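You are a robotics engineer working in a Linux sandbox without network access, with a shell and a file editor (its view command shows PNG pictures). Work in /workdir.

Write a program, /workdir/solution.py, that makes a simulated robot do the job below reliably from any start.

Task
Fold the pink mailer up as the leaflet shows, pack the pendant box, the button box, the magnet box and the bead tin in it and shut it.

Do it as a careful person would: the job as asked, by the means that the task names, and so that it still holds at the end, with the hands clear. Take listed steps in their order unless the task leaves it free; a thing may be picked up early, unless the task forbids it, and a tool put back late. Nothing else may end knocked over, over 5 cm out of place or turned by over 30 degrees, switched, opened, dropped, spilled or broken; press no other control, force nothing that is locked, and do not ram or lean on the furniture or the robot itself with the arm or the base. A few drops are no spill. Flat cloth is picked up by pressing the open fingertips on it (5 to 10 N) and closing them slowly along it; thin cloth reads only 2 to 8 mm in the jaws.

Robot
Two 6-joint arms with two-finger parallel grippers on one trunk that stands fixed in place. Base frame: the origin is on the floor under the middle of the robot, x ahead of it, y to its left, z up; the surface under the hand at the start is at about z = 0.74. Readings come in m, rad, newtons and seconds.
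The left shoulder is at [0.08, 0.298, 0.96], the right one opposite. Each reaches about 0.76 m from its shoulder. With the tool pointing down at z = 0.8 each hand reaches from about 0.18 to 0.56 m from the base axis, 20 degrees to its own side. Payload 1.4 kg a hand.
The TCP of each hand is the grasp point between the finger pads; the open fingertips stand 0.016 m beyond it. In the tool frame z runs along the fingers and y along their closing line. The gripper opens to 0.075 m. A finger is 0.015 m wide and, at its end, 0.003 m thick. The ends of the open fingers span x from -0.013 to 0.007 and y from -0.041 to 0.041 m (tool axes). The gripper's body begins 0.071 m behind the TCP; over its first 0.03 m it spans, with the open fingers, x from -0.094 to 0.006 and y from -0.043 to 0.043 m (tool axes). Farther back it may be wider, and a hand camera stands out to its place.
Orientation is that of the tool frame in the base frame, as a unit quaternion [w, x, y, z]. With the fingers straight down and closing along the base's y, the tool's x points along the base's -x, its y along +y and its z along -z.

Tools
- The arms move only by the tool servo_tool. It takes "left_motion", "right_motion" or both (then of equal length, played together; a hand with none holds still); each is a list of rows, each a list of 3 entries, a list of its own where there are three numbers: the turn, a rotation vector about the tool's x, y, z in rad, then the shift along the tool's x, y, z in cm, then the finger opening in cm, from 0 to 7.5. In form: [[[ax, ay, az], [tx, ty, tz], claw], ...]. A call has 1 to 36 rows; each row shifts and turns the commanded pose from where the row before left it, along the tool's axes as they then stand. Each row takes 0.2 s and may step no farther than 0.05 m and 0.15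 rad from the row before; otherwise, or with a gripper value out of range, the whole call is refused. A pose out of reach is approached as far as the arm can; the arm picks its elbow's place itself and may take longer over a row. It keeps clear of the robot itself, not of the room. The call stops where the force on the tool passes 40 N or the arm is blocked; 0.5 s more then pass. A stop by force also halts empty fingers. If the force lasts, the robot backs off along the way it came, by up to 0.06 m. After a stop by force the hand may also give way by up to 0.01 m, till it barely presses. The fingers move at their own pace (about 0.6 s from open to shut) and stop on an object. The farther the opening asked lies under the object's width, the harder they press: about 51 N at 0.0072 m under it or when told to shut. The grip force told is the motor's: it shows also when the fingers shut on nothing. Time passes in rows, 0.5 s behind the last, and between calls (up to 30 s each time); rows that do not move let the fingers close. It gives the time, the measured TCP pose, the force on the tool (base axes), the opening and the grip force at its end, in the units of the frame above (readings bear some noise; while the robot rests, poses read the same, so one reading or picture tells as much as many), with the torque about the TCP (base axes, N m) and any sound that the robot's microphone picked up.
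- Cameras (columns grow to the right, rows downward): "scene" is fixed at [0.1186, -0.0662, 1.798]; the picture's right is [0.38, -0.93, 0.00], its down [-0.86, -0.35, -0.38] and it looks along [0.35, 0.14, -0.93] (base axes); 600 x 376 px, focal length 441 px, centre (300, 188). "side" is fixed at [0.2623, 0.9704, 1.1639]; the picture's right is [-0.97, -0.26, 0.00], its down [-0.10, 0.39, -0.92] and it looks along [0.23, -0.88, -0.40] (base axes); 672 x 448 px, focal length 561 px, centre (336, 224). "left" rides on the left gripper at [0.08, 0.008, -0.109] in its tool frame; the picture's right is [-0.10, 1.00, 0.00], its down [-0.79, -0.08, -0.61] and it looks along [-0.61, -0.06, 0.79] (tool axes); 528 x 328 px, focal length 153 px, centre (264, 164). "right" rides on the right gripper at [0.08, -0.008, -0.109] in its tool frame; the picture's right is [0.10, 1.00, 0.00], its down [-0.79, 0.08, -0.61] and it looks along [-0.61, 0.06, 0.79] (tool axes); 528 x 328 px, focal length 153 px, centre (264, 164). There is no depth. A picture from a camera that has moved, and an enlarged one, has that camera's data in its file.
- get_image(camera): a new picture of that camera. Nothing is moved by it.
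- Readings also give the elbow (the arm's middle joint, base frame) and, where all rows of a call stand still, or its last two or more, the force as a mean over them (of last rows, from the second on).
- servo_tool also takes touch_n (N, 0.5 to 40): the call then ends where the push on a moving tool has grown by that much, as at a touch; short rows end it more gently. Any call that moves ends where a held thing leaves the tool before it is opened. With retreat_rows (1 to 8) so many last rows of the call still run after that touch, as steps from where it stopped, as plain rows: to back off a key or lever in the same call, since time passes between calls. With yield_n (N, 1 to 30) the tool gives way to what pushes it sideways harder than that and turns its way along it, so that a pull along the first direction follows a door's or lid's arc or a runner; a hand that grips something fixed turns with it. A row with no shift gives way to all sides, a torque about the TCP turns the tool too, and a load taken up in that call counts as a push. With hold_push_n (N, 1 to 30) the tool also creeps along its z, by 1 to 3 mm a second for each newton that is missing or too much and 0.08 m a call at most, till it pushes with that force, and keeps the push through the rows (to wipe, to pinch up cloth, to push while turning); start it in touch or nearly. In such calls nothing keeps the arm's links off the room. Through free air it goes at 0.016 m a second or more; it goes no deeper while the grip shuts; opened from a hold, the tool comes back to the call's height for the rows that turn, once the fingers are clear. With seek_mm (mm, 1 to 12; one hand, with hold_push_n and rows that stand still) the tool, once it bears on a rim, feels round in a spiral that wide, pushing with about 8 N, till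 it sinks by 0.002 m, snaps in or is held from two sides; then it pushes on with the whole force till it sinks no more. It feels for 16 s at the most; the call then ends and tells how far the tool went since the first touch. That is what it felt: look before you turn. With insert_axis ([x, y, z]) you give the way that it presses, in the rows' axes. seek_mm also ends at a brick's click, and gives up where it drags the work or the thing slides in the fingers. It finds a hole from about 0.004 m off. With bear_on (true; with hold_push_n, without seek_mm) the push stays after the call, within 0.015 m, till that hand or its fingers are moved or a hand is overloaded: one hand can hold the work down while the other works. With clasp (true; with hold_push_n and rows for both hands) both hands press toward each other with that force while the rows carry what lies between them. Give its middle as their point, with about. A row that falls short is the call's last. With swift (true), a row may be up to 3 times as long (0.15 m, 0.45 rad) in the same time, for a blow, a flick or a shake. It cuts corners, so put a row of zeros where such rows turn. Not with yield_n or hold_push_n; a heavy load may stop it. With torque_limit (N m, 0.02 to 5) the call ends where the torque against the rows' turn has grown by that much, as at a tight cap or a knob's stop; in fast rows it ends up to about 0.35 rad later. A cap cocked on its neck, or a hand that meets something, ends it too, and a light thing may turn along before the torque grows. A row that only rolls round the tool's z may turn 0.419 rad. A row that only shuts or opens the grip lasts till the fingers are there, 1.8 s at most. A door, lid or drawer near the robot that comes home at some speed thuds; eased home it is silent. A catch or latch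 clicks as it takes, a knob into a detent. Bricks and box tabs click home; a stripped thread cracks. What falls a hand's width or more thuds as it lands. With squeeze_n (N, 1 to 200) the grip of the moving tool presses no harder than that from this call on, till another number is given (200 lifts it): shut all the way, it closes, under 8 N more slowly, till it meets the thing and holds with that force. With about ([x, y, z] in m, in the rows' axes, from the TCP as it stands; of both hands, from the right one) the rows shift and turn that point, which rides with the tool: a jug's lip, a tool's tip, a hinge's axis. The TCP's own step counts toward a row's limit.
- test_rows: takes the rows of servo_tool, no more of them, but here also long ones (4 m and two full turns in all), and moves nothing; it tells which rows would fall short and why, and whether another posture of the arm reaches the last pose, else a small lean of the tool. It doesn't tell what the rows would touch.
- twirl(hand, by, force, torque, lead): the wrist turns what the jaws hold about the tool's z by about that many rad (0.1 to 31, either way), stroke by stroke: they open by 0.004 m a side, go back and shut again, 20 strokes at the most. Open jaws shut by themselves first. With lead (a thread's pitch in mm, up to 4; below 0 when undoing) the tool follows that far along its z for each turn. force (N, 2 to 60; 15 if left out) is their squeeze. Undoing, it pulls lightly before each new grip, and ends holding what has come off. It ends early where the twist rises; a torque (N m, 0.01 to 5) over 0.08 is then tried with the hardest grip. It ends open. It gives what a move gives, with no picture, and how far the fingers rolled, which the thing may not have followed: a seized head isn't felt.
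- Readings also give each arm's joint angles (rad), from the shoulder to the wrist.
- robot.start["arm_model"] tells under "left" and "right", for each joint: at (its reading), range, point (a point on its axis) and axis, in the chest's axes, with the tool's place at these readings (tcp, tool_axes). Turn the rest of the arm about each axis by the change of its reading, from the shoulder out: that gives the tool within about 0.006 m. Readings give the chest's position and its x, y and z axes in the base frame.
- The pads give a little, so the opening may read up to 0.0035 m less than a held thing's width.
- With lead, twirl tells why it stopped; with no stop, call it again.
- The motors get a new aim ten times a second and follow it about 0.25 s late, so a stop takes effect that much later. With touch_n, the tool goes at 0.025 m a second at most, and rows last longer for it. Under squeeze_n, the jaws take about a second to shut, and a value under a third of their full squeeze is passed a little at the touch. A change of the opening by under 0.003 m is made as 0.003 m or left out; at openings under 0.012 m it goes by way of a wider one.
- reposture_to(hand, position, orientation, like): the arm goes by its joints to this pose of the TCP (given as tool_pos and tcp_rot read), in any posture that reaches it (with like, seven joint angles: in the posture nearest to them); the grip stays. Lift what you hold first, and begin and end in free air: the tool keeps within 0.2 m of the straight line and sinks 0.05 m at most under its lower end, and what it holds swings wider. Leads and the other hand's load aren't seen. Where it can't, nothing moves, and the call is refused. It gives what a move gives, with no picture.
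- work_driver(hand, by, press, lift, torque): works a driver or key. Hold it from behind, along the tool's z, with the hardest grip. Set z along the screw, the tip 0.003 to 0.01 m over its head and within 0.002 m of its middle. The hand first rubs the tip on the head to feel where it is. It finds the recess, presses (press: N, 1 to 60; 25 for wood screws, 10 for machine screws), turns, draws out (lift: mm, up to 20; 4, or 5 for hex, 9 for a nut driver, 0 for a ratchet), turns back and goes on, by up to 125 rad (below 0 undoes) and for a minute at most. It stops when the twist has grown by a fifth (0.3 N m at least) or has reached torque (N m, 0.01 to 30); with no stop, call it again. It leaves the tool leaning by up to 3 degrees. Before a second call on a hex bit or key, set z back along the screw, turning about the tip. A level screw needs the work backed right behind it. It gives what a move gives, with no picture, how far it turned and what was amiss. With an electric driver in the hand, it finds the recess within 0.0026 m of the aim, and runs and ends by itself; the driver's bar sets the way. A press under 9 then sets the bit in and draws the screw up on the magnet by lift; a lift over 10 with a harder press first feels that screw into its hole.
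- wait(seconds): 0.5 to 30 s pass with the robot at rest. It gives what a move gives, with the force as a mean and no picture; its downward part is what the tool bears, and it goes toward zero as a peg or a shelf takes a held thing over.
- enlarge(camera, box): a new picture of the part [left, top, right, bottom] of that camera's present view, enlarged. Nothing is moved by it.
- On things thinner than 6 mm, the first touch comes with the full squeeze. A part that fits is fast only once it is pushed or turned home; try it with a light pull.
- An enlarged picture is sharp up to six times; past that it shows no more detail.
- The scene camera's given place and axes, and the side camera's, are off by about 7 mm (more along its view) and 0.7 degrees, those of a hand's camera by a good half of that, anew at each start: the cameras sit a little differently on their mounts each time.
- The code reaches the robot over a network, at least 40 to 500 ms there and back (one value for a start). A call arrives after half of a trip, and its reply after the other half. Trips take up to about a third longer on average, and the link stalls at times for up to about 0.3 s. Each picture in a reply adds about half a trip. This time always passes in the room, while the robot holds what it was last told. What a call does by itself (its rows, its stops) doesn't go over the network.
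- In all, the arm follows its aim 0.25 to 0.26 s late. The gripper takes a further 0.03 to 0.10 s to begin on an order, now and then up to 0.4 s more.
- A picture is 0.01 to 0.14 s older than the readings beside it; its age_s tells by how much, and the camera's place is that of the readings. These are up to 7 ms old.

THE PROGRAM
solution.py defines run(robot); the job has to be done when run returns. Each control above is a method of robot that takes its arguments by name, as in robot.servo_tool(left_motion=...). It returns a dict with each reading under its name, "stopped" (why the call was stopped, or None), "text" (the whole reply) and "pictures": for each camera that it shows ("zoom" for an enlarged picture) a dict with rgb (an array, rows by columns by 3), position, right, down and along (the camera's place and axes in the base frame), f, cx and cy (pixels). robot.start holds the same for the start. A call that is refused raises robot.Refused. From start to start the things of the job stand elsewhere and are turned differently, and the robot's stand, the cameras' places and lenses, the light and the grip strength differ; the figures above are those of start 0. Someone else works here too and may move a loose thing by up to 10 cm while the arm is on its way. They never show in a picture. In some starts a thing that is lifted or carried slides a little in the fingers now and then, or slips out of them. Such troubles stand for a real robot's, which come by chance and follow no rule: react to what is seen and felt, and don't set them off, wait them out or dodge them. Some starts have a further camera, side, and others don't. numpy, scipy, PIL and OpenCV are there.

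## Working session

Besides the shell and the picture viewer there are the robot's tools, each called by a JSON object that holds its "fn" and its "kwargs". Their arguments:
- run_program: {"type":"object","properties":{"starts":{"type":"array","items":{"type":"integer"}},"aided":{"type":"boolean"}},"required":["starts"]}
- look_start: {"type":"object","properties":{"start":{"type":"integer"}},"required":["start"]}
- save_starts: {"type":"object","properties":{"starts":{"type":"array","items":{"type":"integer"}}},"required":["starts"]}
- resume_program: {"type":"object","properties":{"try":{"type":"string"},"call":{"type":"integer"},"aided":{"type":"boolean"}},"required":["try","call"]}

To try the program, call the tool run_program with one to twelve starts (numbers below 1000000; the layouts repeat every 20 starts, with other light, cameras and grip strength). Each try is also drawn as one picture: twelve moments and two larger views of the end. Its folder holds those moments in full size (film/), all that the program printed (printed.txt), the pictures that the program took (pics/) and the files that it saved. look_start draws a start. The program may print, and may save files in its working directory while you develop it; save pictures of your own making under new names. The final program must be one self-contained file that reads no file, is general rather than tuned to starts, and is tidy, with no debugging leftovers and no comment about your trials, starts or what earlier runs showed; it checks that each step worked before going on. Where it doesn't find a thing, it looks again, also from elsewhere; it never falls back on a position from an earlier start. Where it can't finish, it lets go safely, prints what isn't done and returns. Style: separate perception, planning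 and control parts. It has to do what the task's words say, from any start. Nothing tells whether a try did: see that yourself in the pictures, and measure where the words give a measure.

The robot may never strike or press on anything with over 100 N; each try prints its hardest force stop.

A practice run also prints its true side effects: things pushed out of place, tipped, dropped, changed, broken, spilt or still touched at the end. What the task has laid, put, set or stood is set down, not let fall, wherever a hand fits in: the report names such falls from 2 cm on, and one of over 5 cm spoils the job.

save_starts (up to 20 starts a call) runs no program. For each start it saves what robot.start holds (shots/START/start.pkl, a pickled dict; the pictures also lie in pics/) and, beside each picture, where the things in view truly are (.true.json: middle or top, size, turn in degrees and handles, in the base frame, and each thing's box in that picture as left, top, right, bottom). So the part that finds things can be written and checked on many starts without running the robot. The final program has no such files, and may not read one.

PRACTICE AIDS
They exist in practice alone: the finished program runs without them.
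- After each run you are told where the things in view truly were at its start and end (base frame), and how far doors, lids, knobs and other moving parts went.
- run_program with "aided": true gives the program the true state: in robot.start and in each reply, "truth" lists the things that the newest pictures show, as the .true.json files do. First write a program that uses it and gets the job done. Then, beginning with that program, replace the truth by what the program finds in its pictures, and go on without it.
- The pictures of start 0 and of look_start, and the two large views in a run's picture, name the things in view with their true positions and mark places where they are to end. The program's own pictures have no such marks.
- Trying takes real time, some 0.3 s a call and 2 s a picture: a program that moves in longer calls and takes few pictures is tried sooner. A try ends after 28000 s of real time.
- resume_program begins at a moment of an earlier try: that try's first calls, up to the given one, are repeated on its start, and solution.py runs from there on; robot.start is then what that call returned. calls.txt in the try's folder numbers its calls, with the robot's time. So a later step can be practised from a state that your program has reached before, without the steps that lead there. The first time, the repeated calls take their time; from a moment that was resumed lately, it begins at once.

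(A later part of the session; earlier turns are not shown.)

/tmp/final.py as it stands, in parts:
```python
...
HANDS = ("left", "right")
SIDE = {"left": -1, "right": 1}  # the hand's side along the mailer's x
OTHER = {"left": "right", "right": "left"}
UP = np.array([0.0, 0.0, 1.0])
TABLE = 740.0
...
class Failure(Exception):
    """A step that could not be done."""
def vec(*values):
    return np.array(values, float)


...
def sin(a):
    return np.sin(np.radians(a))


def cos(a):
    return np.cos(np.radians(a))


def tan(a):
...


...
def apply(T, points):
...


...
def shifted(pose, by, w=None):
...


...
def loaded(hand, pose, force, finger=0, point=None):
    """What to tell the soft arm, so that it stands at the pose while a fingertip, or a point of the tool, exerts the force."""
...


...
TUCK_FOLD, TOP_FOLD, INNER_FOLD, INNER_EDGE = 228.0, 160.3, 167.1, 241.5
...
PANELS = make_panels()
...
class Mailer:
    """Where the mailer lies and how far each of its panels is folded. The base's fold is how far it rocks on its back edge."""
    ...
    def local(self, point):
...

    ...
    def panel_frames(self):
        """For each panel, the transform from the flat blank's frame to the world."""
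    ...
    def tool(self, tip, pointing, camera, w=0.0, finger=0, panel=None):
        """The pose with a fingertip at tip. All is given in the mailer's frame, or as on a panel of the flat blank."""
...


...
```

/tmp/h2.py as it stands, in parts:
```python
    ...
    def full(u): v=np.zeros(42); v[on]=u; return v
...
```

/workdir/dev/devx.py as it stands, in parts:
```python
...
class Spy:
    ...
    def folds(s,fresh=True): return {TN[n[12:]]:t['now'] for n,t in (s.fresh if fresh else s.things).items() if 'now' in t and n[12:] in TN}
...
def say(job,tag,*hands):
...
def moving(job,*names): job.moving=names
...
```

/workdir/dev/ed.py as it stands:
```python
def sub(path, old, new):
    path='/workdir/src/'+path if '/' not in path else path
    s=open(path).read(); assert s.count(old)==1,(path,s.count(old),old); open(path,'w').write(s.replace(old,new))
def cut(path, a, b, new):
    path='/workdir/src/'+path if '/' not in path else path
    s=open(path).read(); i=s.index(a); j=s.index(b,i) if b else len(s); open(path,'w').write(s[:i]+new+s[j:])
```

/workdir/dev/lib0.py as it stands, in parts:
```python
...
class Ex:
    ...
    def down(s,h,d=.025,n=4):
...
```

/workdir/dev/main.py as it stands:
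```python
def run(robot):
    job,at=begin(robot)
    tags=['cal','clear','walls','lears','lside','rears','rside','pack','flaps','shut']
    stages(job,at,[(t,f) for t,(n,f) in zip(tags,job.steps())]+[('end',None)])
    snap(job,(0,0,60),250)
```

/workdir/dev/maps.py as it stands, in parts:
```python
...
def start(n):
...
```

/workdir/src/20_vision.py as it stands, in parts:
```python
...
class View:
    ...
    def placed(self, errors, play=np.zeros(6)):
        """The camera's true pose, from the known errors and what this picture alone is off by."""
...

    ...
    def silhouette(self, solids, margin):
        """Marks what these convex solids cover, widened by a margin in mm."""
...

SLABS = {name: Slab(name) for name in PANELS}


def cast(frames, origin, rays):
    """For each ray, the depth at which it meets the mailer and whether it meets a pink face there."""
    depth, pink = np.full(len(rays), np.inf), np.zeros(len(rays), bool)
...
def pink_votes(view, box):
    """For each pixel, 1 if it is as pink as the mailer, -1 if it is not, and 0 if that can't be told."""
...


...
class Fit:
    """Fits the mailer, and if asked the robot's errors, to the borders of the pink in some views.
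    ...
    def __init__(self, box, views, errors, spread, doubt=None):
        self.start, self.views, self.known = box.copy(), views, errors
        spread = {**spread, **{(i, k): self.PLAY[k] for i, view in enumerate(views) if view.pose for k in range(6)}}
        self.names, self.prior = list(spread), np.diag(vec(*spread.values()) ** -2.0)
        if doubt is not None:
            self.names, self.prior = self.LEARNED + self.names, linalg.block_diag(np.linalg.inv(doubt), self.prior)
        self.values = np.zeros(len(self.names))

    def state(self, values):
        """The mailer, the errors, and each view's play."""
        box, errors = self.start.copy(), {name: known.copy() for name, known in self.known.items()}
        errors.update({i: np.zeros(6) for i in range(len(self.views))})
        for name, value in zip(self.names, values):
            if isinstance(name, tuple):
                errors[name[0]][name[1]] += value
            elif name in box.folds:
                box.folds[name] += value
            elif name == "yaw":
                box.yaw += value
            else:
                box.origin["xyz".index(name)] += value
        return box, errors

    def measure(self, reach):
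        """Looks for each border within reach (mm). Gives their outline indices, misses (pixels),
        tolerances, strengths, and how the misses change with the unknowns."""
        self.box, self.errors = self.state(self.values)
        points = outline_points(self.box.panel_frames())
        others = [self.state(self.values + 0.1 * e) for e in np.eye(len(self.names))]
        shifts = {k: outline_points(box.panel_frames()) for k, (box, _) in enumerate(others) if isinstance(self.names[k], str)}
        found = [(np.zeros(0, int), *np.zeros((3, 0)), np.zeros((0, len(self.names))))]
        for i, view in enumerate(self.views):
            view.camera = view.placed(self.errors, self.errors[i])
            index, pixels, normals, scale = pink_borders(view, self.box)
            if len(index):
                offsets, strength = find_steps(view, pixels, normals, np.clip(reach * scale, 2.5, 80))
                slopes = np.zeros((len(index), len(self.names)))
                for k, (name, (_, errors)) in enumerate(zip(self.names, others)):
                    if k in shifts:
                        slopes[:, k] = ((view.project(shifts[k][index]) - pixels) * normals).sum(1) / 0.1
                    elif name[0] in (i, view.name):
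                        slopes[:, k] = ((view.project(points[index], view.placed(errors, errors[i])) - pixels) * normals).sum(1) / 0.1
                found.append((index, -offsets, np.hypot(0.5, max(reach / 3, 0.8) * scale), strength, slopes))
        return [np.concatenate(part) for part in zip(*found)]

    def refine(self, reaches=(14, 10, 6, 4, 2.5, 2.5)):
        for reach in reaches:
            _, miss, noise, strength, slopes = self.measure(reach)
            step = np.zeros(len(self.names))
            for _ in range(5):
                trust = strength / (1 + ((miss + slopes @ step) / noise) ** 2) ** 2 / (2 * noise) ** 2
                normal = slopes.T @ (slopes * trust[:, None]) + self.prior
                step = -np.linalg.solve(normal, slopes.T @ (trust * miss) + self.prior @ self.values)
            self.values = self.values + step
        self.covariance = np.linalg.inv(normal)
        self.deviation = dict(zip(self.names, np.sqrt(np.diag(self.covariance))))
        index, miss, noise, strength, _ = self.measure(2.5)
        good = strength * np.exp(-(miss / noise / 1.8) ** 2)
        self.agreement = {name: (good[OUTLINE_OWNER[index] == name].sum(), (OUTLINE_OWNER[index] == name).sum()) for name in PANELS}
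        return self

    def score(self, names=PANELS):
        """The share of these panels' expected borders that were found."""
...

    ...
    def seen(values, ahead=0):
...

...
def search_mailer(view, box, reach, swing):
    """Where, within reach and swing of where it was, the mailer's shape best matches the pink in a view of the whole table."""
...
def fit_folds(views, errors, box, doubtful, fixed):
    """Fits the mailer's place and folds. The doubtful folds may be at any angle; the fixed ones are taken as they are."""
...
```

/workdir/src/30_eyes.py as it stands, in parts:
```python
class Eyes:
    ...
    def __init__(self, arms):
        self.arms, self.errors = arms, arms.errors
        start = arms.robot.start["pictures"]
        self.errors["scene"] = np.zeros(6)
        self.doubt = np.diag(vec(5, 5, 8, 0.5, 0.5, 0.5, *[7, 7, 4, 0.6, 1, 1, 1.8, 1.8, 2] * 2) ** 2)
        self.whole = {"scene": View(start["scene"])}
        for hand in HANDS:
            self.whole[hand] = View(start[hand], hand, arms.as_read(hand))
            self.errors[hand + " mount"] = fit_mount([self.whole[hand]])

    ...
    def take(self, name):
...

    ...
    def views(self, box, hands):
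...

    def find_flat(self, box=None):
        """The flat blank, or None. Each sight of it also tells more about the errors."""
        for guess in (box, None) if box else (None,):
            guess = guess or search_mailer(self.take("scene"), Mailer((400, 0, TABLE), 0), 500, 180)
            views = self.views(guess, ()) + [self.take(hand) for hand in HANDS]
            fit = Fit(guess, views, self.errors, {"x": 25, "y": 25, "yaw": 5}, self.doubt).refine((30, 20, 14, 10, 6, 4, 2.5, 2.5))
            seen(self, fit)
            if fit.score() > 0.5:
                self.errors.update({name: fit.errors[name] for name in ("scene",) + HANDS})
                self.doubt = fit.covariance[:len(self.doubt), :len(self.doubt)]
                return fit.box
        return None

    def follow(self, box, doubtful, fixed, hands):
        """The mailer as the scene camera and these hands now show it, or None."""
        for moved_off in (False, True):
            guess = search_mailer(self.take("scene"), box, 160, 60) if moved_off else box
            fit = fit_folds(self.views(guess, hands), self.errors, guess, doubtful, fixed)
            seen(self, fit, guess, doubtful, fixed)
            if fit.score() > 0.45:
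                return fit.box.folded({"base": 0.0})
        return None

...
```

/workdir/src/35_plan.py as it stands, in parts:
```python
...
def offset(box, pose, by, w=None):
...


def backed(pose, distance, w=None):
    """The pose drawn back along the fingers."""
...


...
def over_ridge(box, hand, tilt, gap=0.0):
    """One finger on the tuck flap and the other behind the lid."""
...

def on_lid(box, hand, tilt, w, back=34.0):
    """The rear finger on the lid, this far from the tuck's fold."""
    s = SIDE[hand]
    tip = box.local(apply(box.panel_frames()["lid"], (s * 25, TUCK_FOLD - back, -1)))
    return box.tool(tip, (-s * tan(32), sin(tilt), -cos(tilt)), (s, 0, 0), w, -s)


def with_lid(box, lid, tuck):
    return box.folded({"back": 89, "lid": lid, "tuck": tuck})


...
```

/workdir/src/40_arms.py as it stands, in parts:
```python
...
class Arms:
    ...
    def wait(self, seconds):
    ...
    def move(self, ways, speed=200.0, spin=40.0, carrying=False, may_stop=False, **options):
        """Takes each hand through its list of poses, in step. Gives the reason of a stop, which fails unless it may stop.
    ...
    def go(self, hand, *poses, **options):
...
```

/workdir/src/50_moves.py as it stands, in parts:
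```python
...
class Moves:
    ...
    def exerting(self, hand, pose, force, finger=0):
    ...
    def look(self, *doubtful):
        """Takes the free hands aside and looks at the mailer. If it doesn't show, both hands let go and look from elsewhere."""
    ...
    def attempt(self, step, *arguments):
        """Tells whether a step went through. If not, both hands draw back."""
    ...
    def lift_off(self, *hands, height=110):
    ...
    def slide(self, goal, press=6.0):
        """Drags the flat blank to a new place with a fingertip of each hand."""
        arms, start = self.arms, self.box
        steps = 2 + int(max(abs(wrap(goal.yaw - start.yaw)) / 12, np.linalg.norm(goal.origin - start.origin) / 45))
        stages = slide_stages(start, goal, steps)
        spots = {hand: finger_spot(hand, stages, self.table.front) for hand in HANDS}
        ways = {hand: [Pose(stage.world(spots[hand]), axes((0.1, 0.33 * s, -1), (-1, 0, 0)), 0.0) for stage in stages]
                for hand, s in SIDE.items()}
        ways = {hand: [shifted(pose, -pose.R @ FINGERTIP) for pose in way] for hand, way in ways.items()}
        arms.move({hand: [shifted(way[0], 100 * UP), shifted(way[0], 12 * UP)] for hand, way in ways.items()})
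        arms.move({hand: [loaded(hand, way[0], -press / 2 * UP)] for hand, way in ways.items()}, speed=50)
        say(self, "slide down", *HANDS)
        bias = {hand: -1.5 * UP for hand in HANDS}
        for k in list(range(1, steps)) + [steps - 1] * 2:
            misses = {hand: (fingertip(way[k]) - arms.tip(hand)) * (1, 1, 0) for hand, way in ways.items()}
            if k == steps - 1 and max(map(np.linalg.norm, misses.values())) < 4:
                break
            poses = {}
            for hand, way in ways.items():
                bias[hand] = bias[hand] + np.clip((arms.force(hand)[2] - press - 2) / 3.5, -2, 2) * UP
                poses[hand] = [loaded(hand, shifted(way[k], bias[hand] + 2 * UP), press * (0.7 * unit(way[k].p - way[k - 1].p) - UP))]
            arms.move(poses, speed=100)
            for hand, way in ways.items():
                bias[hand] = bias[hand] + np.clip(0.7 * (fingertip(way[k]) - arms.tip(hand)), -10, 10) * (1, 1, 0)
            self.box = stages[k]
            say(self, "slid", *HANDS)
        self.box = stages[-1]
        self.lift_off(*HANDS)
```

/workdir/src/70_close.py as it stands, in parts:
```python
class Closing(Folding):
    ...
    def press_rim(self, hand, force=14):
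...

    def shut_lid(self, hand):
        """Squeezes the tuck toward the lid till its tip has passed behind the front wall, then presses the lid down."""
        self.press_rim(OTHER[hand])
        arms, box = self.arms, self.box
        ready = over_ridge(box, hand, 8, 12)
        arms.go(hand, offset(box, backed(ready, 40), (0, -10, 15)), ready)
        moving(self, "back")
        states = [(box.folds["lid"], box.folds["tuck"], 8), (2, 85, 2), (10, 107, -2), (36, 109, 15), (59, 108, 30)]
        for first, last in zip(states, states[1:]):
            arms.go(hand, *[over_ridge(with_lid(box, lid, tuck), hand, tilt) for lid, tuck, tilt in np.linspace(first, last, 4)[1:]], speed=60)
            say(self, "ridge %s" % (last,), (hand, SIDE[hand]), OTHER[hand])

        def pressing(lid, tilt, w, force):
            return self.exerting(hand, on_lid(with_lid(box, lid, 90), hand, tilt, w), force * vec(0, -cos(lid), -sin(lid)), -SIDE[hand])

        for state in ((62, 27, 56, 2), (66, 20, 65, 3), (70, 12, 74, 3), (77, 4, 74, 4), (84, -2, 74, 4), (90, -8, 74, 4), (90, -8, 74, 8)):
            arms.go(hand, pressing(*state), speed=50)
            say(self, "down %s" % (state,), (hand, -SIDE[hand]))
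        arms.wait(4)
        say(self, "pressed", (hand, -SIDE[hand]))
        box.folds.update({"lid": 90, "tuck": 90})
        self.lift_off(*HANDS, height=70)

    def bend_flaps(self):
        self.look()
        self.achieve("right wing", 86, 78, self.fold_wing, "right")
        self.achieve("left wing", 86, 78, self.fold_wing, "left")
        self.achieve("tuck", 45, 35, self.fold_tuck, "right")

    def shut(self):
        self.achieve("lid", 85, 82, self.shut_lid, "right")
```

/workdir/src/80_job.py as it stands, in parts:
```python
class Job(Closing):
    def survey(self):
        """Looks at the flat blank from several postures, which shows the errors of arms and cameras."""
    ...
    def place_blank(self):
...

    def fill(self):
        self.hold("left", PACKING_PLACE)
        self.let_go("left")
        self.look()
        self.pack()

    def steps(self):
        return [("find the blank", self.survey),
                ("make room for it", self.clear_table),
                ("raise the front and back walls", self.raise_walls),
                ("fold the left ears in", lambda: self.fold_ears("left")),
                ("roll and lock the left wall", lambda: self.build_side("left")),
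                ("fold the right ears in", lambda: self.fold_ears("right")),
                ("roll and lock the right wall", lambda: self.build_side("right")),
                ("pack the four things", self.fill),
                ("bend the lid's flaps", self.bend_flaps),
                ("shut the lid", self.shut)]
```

View /workdir/pics/m.png

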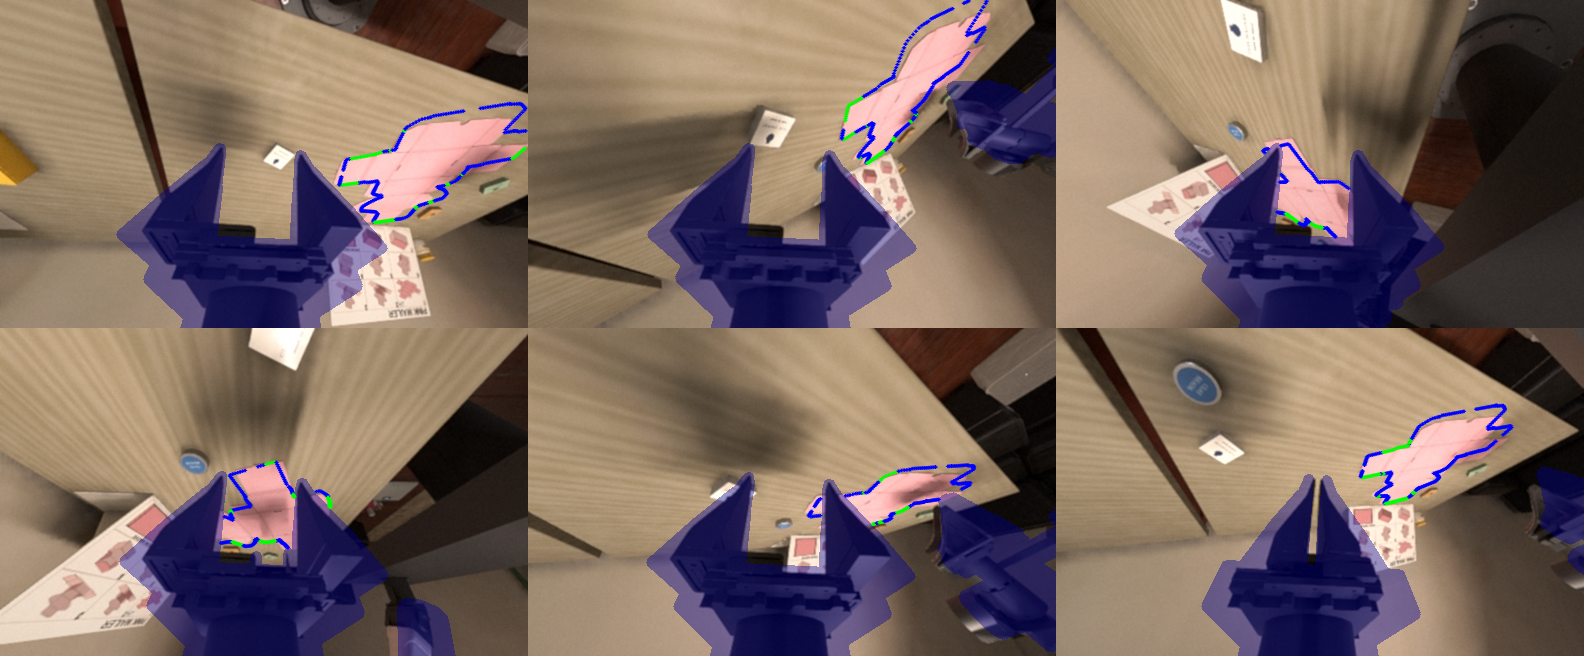

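```bash
cd /workdir && python3 - <<'EOF'
import sys; sys.path.insert(0,'dev')
from ed import *
sub('20_vision.py','''        self.values = np.zeros(len(self.names))

''','''        self.values = np.zeros(len(self.names))

    def align(self, view):
        """Starts a hand's errors at likely values with which its view puts the mailer on the pink."""
        own = [k for k, name in enumerate(self.names) if name[0] == view.name]
        spread = np.linalg.cholesky(np.linalg.inv(self.prior)[np.ix_(own, own)])
        votes, corners, random = pink_votes(view, self.start), self.start.corners(), np.random.default_rng(0)
        area = view.silhouette(corners, 0).sum() + 500.0

        def merit(draw):
            view.camera = view.placed({**self.known, view.name: self.known[view.name] + spread @ draw})
            return (votes * view.silhouette(corners, 0)).sum() / area - draw @ draw / 300

        best = np.zeros(len(own))
        for width in (1.5, 1.0, 0.6, 0.3):
            best = max([best, *(best + width * random.normal(size=(40, len(own))))], key=merit)
        self.values[own] = spread @ best

''')
sub('20_vision.py','''        found = [(np.zeros(0, int), *np.zeros((3, 0)), np.zeros((0, len(self.names))))]''','''        found = [(*np.zeros((2, 0), int), *np.zeros((3, 0)), np.zeros((0, len(self.names))))]''')
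sub('20_vision.py','found.append((index, -offsets,','found.append((np.full(len(index), i), index, -offsets,')
sub('20_vision.py','_, miss, noise, strength, slopes = self.measure(reach)','_, _, miss, noise, strength, slopes = self.measure(reach)')
sub('20_vision.py','index, miss, noise, strength, _ = self.measure(2.5)','source, index, miss, noise, strength, _ = self.measure(2.5)')
sub('20_vision.py','''for name in PANELS}
        return self
''','''for name in PANELS}
        self.fitting = [view for i, view in enumerate(self.views) if good[source == i].sum() >= 0.4 * ((source == i).sum() - 10)]
        self.shares = [(good[source == i].mean(), (source == i).sum()) for i in range(len(self.views))]
        return self
''')
sub('20_vision.py','Gives their outline indices, misses (pixels),','Gives their views, outline indices, misses (pixels),')
cut('30_eyes.py','    def find_flat(','    def follow(','''    def learn(self, guess, views):
        """The fit of the flat blank and of the errors. A hand's view that stays at odds with it is left out."""
        fit = Fit(fit_folds(views[:1], self.errors, guess, (), PANELS).box, views, self.errors, {"x": 25, "y": 25, "yaw": 5}, self.doubt)
        for view in views[1:]:
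            fit.align(view)
        fit.refine((20, 14, 10, 6, 4, 2.5, 2.5))
        return fit if len(fit.fitting) == len(views) or views[0] not in fit.fitting else self.learn(guess, fit.fitting)

    def find_flat(self, box=None):
        """The flat blank, or None. Each sight of it also tells more about the errors."""
        for guess in (box, None) if box else (None,):
            guess = guess or search_mailer(self.take("scene"), Mailer((400, 0, TABLE), 0), 500, 180)
            fit = self.learn(guess, self.views(guess, ()) + [self.take(hand) for hand in HANDS])
            seen(self, fit)
            if fit.score() > 0.5:
                self.errors.update({name: fit.errors[name] for name in ("scene",) + HANDS})
                self.doubt = fit.covariance[:len(self.doubt), :len(self.doubt)]
                return fit.box
        return None

''')
EOF
sed -n '/^def search_mailer/,$p' src/20_vision.py; ls -d runs/0{57,58,59,60,61,63}_start* | wc -l; nproc
```

```text
def search_mailer(view, box, reach, swing):
    """Where, within reach and swing of where it was, the mailer's shape best matches the pink in a view of the whole table."""
    plan, best, half = Plan(5.0), (-np.inf, None), 90
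    pink, shown = plan.draw(view, view.pink)
    votes = (np.clip((pink - np.median(pink[shown]) - 0.05) / 0.025, -1, 1) * shown).astype(np.float32)
    near = np.linalg.norm(plan.places - box.origin[:2], axis=-1) < reach
    for yaw in box.yaw + np.arange(-swing, swing, 3):
        shape = np.zeros((2 * half + 1, 2 * half + 1), np.float32)
        for corners in Mailer(box.origin, yaw, box.folds).corners():
            cells = (view.on_plane(view.project(corners), TABLE) - box.origin)[:, :2] / plan.cell + half
            cv2.fillPoly(shape, [np.round(cells[:, ::-1] * 8).astype(np.int32)], 1, shift=3)
        match = cv2.matchTemplate(np.pad(votes, half), 1.5 * shape - 0.5 * cv2.dilate(shape, np.ones((9, 9))), cv2.TM_CCORR) * near
        if match.max() > best[0]:
            best = match.max(), Mailer((*plan.places[np.unravel_index(match.argmax(), match.shape)], TABLE), wrap(yaw), box.folds)
    return best[1]


def fit_folds(views, errors, box, doubtful, fixed):
    """Fits the mailer's place and folds. The doubtful folds may be at any angle; the fixed ones are taken as they are."""
    fixed = fixed if box.folds["back"] < 50 else fixed + ["base"]
    loose = [name for name in PANELS if name not in fixed and not name.endswith("top")]
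    fit = Fit(box, views, errors, {"x": 10, "y": 10, "yaw": 3, **dict.fromkeys(doubtful, 6)}).refine((20, 14, 10, 6, 4))
    for _ in range(3):
        box, scanned = fit.box, [name for name in loose if name in doubtful or fit.belies(name)]
        before = box.copy()
        for name in scanned:
            box.folds[name] = scan_fold(views, box, name)
        fit = Fit(box, views, errors, {"x": 4, "y": 4, "yaw": 1.5, **dict.fromkeys(loose, 3)}).refine((8, 6, 4, 2.5, 2.5))
        if all(abs(fit.box.folds[name] - before.folds[name]) < 6 for name in scanned):
            break
    return fit
33
2
```

```bash
cd /workdir && sed -i "s/not x\['doubtful'\]/not x.get('doubtful')/" dev/cal2.py; OMP_NUM_THREADS=1 timeout 560 python3 dev/cal2.py runs/0{57,60,61,63}_start* 2>&1 | grep -v Warn | tail -30
```

```text
057_start10 s8,l8,r8 s8,l8,r8 s8,l8,r8 s8,l7,r8 s8,l8,r8 s8,l8,r8 s6,l4,r6 7s l[-0.8 2.3 -0.8] d0.0 r[-3.6 -1.6 2.6] d0.0
057_start11 s5,l7,r8 s6,l7,r7 s4,l6,r6 s5,l7,r7 s5,l8,r7 5s l[-1. -0.2 4.9] d0.2 r[-1.3 -0.9 0.6] d0.1
057_start14 s7,l7 s7,l6,r7 s7,l6,r7 s8,l6,r8 s7,l6,r4 s7,l4,r6 s5,l5 9s l[ 0.3 1.9 -2.6] d0.0 r[1.6 0.4 3.1] d0.2
057_start19 s7,l7,r7 s7,l8,r8 s8,l8,r6 s7,l8,r7 s7,l8,r7 s7,l8,r7 s7,l7,r7 8s l[ 3.8 -0.2 0.1] d0.0 r[-0.2 1.8 2.9] d0.0
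057_start2 s8,l8,r8 s8,l8,r8 s8,l8,r8 s8,l8,r7 s8,l8,r8 5s l[ 1.9 1.6 -2. ] d0.0 r[-4.2 0.5 -2.5] d0.1
057_start4 s8,l8,r7 s8,l8,r7 s8,l8,r7 s9,l8,r7 s8,l8,r7 s8,l8,r7 s6,l7,r6 7s l[-0.1 -0.1 0.8] d0.0 r[ 2.1 -0.9 -5.1] d0.0
057_start6 s8,l8,r7 s8,l8,r6 s8,l8,r4 s8,l8,r7 s8,l8,r8 5s l[-3.3 0.5 -0.3] d0.2 r[2.5 2.3 0.1] d0.2
057_start9 s8,l8,r8 s8,l8,r7 s8,l8,r8 s8,l7,r8 s8,l8,r8 s8,l8,r9 s8,l8,r9 8s l[ 1.7 -1. 2.5] d0.0 r[4.2 0.7 3.5] d0.0
060_start10 s8,l8,r8 s8,l8,r8 s8,l7,r8 s8,l7,r8 s8,l8,r8 s8,l8,r8 s6,l6,r7 8s l[-0.7 2.3 -0.7] d0.0 r[-3.6 -1.7 2.5] d0.0
060_start11 s5,l7,r8 s6,l7,r7 s4,l6,r6 s5,l7,r7 s5,l8,r7 s6,l8,r7 s7,l8,r7 8s l[-1. -0.2 4.9] d0.0 r[-1.6 -0.9 0.7] d0.0
060_start16 s8,r8 s8,l3,r7 s8,l7,r7 s8,l7,r7 s8,l6,r8 s8,l4,r8 s8,l4,r7 9s l[ 1.5 -0.2 -2.4] d0.2 r[ 0.1 -1.3 2.2] d0.0
060_start2 s8,l8,r8 s8,l8,r8 s8,l8,r8 s8,l8,r8 s8,l8,r8 s8,l8,r8 s6,l7,r6 8s l[ 1.9 1.6 -2. ] d0.0 r[-4.3 0.5 -2.5] d0.0
060_start3 s7,l7,r8 s7,l8,r8 s7,l7,r8 s7,l7,r7 s7,l8,r8 s7,l8,r8 s7,l7,r8 8s l[-3.1 0.3 -2.5] d0.0 r[-0.4 -3.1 -0.4] d0.0
060_start6 s8,l8,r7 s8,l7,r6 s8,l8,r3 s8,l8,r7 s8,l8,r8 s8,l8,r7 s8,l7,r6 8s l[-3.5 0.5 -0.3] d0.0 r[2.4 2.3 0.2] d0.0
061_start0 s8,l8,r7 s8,l8,r7 s8,l9,r8 s8,l8,r8 s8,l8,r7 s8,l8,r6 s7,l7,r6 7s l[0.9 2.2 2.1] d0.0 r[-1.8 -0.2 7.2] d4.4
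061_start1 s7,l8,r7 s7,l8,r7 s7,l8,r6 s8,l8,r7 s7,l8,r7 s7,l8,r7 s8,l8,r8 8s l[-0.6 1.1 2.9] d0.0 r[0.7 0.2 4.3] d0.0
061_start4 s8,l8,r7 s8,l8,r7 s8,l8,r7 s9,l8,r7 s8,l8,r7 s8,l8,r7 s7,l8,r7 7s l[-0.1 -0.1 0.9] d0.0 r[ 2. -0.9 -5.1] d0.0
061_start5 s8,l9,r8 s8,l8,r8 s8,l8,r8 s8,l8,r8 s8,l8,r8 s8,l8,r8 s7,l7,r7 8s l[ 1.1 -0. 2.3] d0.0 r[-1.7 -0.3 3.4] d0.0
061_start7 s7,l8,r8 s8,l8,r7 s8,l8,r7 s8,l8,r7 s8,l8,r7 s8,l8,r8 s7,l7,r6 8s l[ 0.4 -0.9 1.6] d0.0 r[-1.5 -2.2 -2.6] d0.0
061_start8 s8,l8,r8 s8,l8,r8 s8,l8,r8 s8,l8,r7 s8,l8,r8 s8,l8,r8 s7,l7,r7 8s l[-0.1 -0.5 -0.2] d0.0 r[-0.6 -2.1 3.2] d0.0
063_start32 s8,l8,r8 s8,l8,r8 s8,l8,r8 s8,l7,r8 s8,l8,r8 s8,l8,r8 s8,l8,r8 8s l[ 0.7 -0.9 0.9] d0.0 r[-1.7 -2. -3.3] d0.0
```

```bash
cd /workdir && python3 - <<'EOF'
import sys; sys.path.insert(0,'dev')
from ed import *
sub('30_eyes.py','0.6, 1, 1, 1.8, 1.8, 2]','0.6, 1, 1, 2.3, 1.8, 3.2]')
sub('20_vision.py','''        self.shares = [(good[source == i].mean(), (source == i).sum()) for i in range(len(self.views))]
''','')
sub('50_moves.py','''        arms.move({hand: [loaded(hand, way[0], -press / 2 * UP)] for hand, way in ways.items()}, speed=50)
        say(self, "slide down", *HANDS)
        bias = {hand: -1.5 * UP for hand in HANDS}
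''','''        bias = {hand: 0 * UP for hand in HANDS}
        for _ in range(4):
            arms.move({hand: [loaded(hand, shifted(way[0], bias[hand]), -press / 2 * UP)] for hand, way in ways.items()}, speed=50)
            say(self, "slide down", *HANDS)
            bias = {hand: bias[hand] - (2.5 if arms.force(hand)[2] < 3 else 0) * UP for hand in HANDS}
            if min(arms.force(hand)[2] for hand in HANDS) >= 3:
                break
        bias = {hand: bias[hand] - 1.5 * UP for hand in HANDS}
''')
sub('80_job.py','''    def fill(self):''','''    def lay_out(self):
        self.place_blank()
        self.survey()

    def fill(self):''')
sub('80_job.py','''                ("raise the front and back walls"''','''                ("slide it into place", self.lay_out),
                ("raise the front and back walls"''')
cut('70_close.py','    def shut_lid(','    def bend_flaps(','''    def shut_lid(self, hand):
        """Squeezes the tuck toward the lid till its tip has passed behind the front wall, then presses the lid down."""
        self.press_rim(OTHER[hand])
        arms, box = self.arms, self.box
        ready = over_ridge(box, hand, 8, 12)
        arms.go(hand, offset(box, backed(ready, 40), (0, -10, 15)), ready)
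        moving(self, "back")
        states = [(box.folds["lid"], box.folds["tuck"], 8), (2, 85, 2), (10, 107, -2), (36, 109, 15), (59, 108, 30)]
        for first, last in zip(states, states[1:]):
            arms.go(hand, *[over_ridge(with_lid(box, lid, tuck), hand, tilt) for lid, tuck, tilt in np.linspace(first, last, 4)[1:]], speed=60)
            say(self, "ridge %s" % (last,), (hand, SIDE[hand]), OTHER[hand])
        self.press_lid(hand, 62, 66, 70, 77, 84, 90)

    def press_again(self, hand):
        self.press_rim(OTHER[hand])
        self.arms.go(hand, *[shifted(on_lid(self.box, hand, 77), z * UP) for z in (70, 25)])
        self.press_lid(hand, 77, 84, 90)

    def press_lid(self, hand, *angles):
        for lid, force in [(lid, 2 + (lid - 62) / 14) for lid in angles] + [(90, 8)]:
            self.arms.go(hand, self.exerting(hand, on_lid(self.box, hand, lid), force * vec(0, -cos(lid), -sin(lid)), -SIDE[hand]), speed=50)
            say(self, "down %s" % lid, (hand, -SIDE[hand]))
        self.arms.wait(4)
        say(self, "pressed", (hand, -SIDE[hand]))
        self.box.folds.update({"lid": 90, "tuck": 90})
        self.lift_off(*HANDS, height=70)

''')
cut('70_close.py','    def shut(self):',None,'''    def shut(self):
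        """A lid that is nearly down is pressed again; one that has sprung up is opened by its tuck flap for another try."""
        for _ in range(4):
            if 20 < self.box.folds["lid"] < 70:
                self.attempt(self.fold_tuck, "right")
                self.look("lid", "tuck")
                self.bend_flaps()
            self.attempt(self.shut_lid if self.box.folds["lid"] < 70 else self.press_again, "right")
            self.look("lid")
            if self.box.folds["lid"] >= 85:
                return
        raise Failure("the lid stays at %.0f degrees" % self.box.folds["lid"])
''')
cut('35_plan.py','def on_lid(','def with_lid(','''def on_lid(box, hand, lid, back=34.0):
    """The rear finger on the lid, which is folded by so much, this far from the tuck's fold."""
    s, tilt, w = SIDE[hand], np.interp(lid, (62, 70, 90), (27, 12, -8)), np.interp(lid, (62, 70), (56, 74))
    tip = box.local(apply(with_lid(box, lid, 90).panel_frames()["lid"], (s * 25, TUCK_FOLD - back, -1)))
    return box.tool(tip, (-s * tan(32), sin(tilt), -cos(tilt)), (s, 0, 0), w, -s)


''')
sub('/workdir/dev/main.py',"'clear','walls'","'clear','place','walls'")
EOF
echo end > dev/stop; dev/mk.sh
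```

```text
(no output)
```

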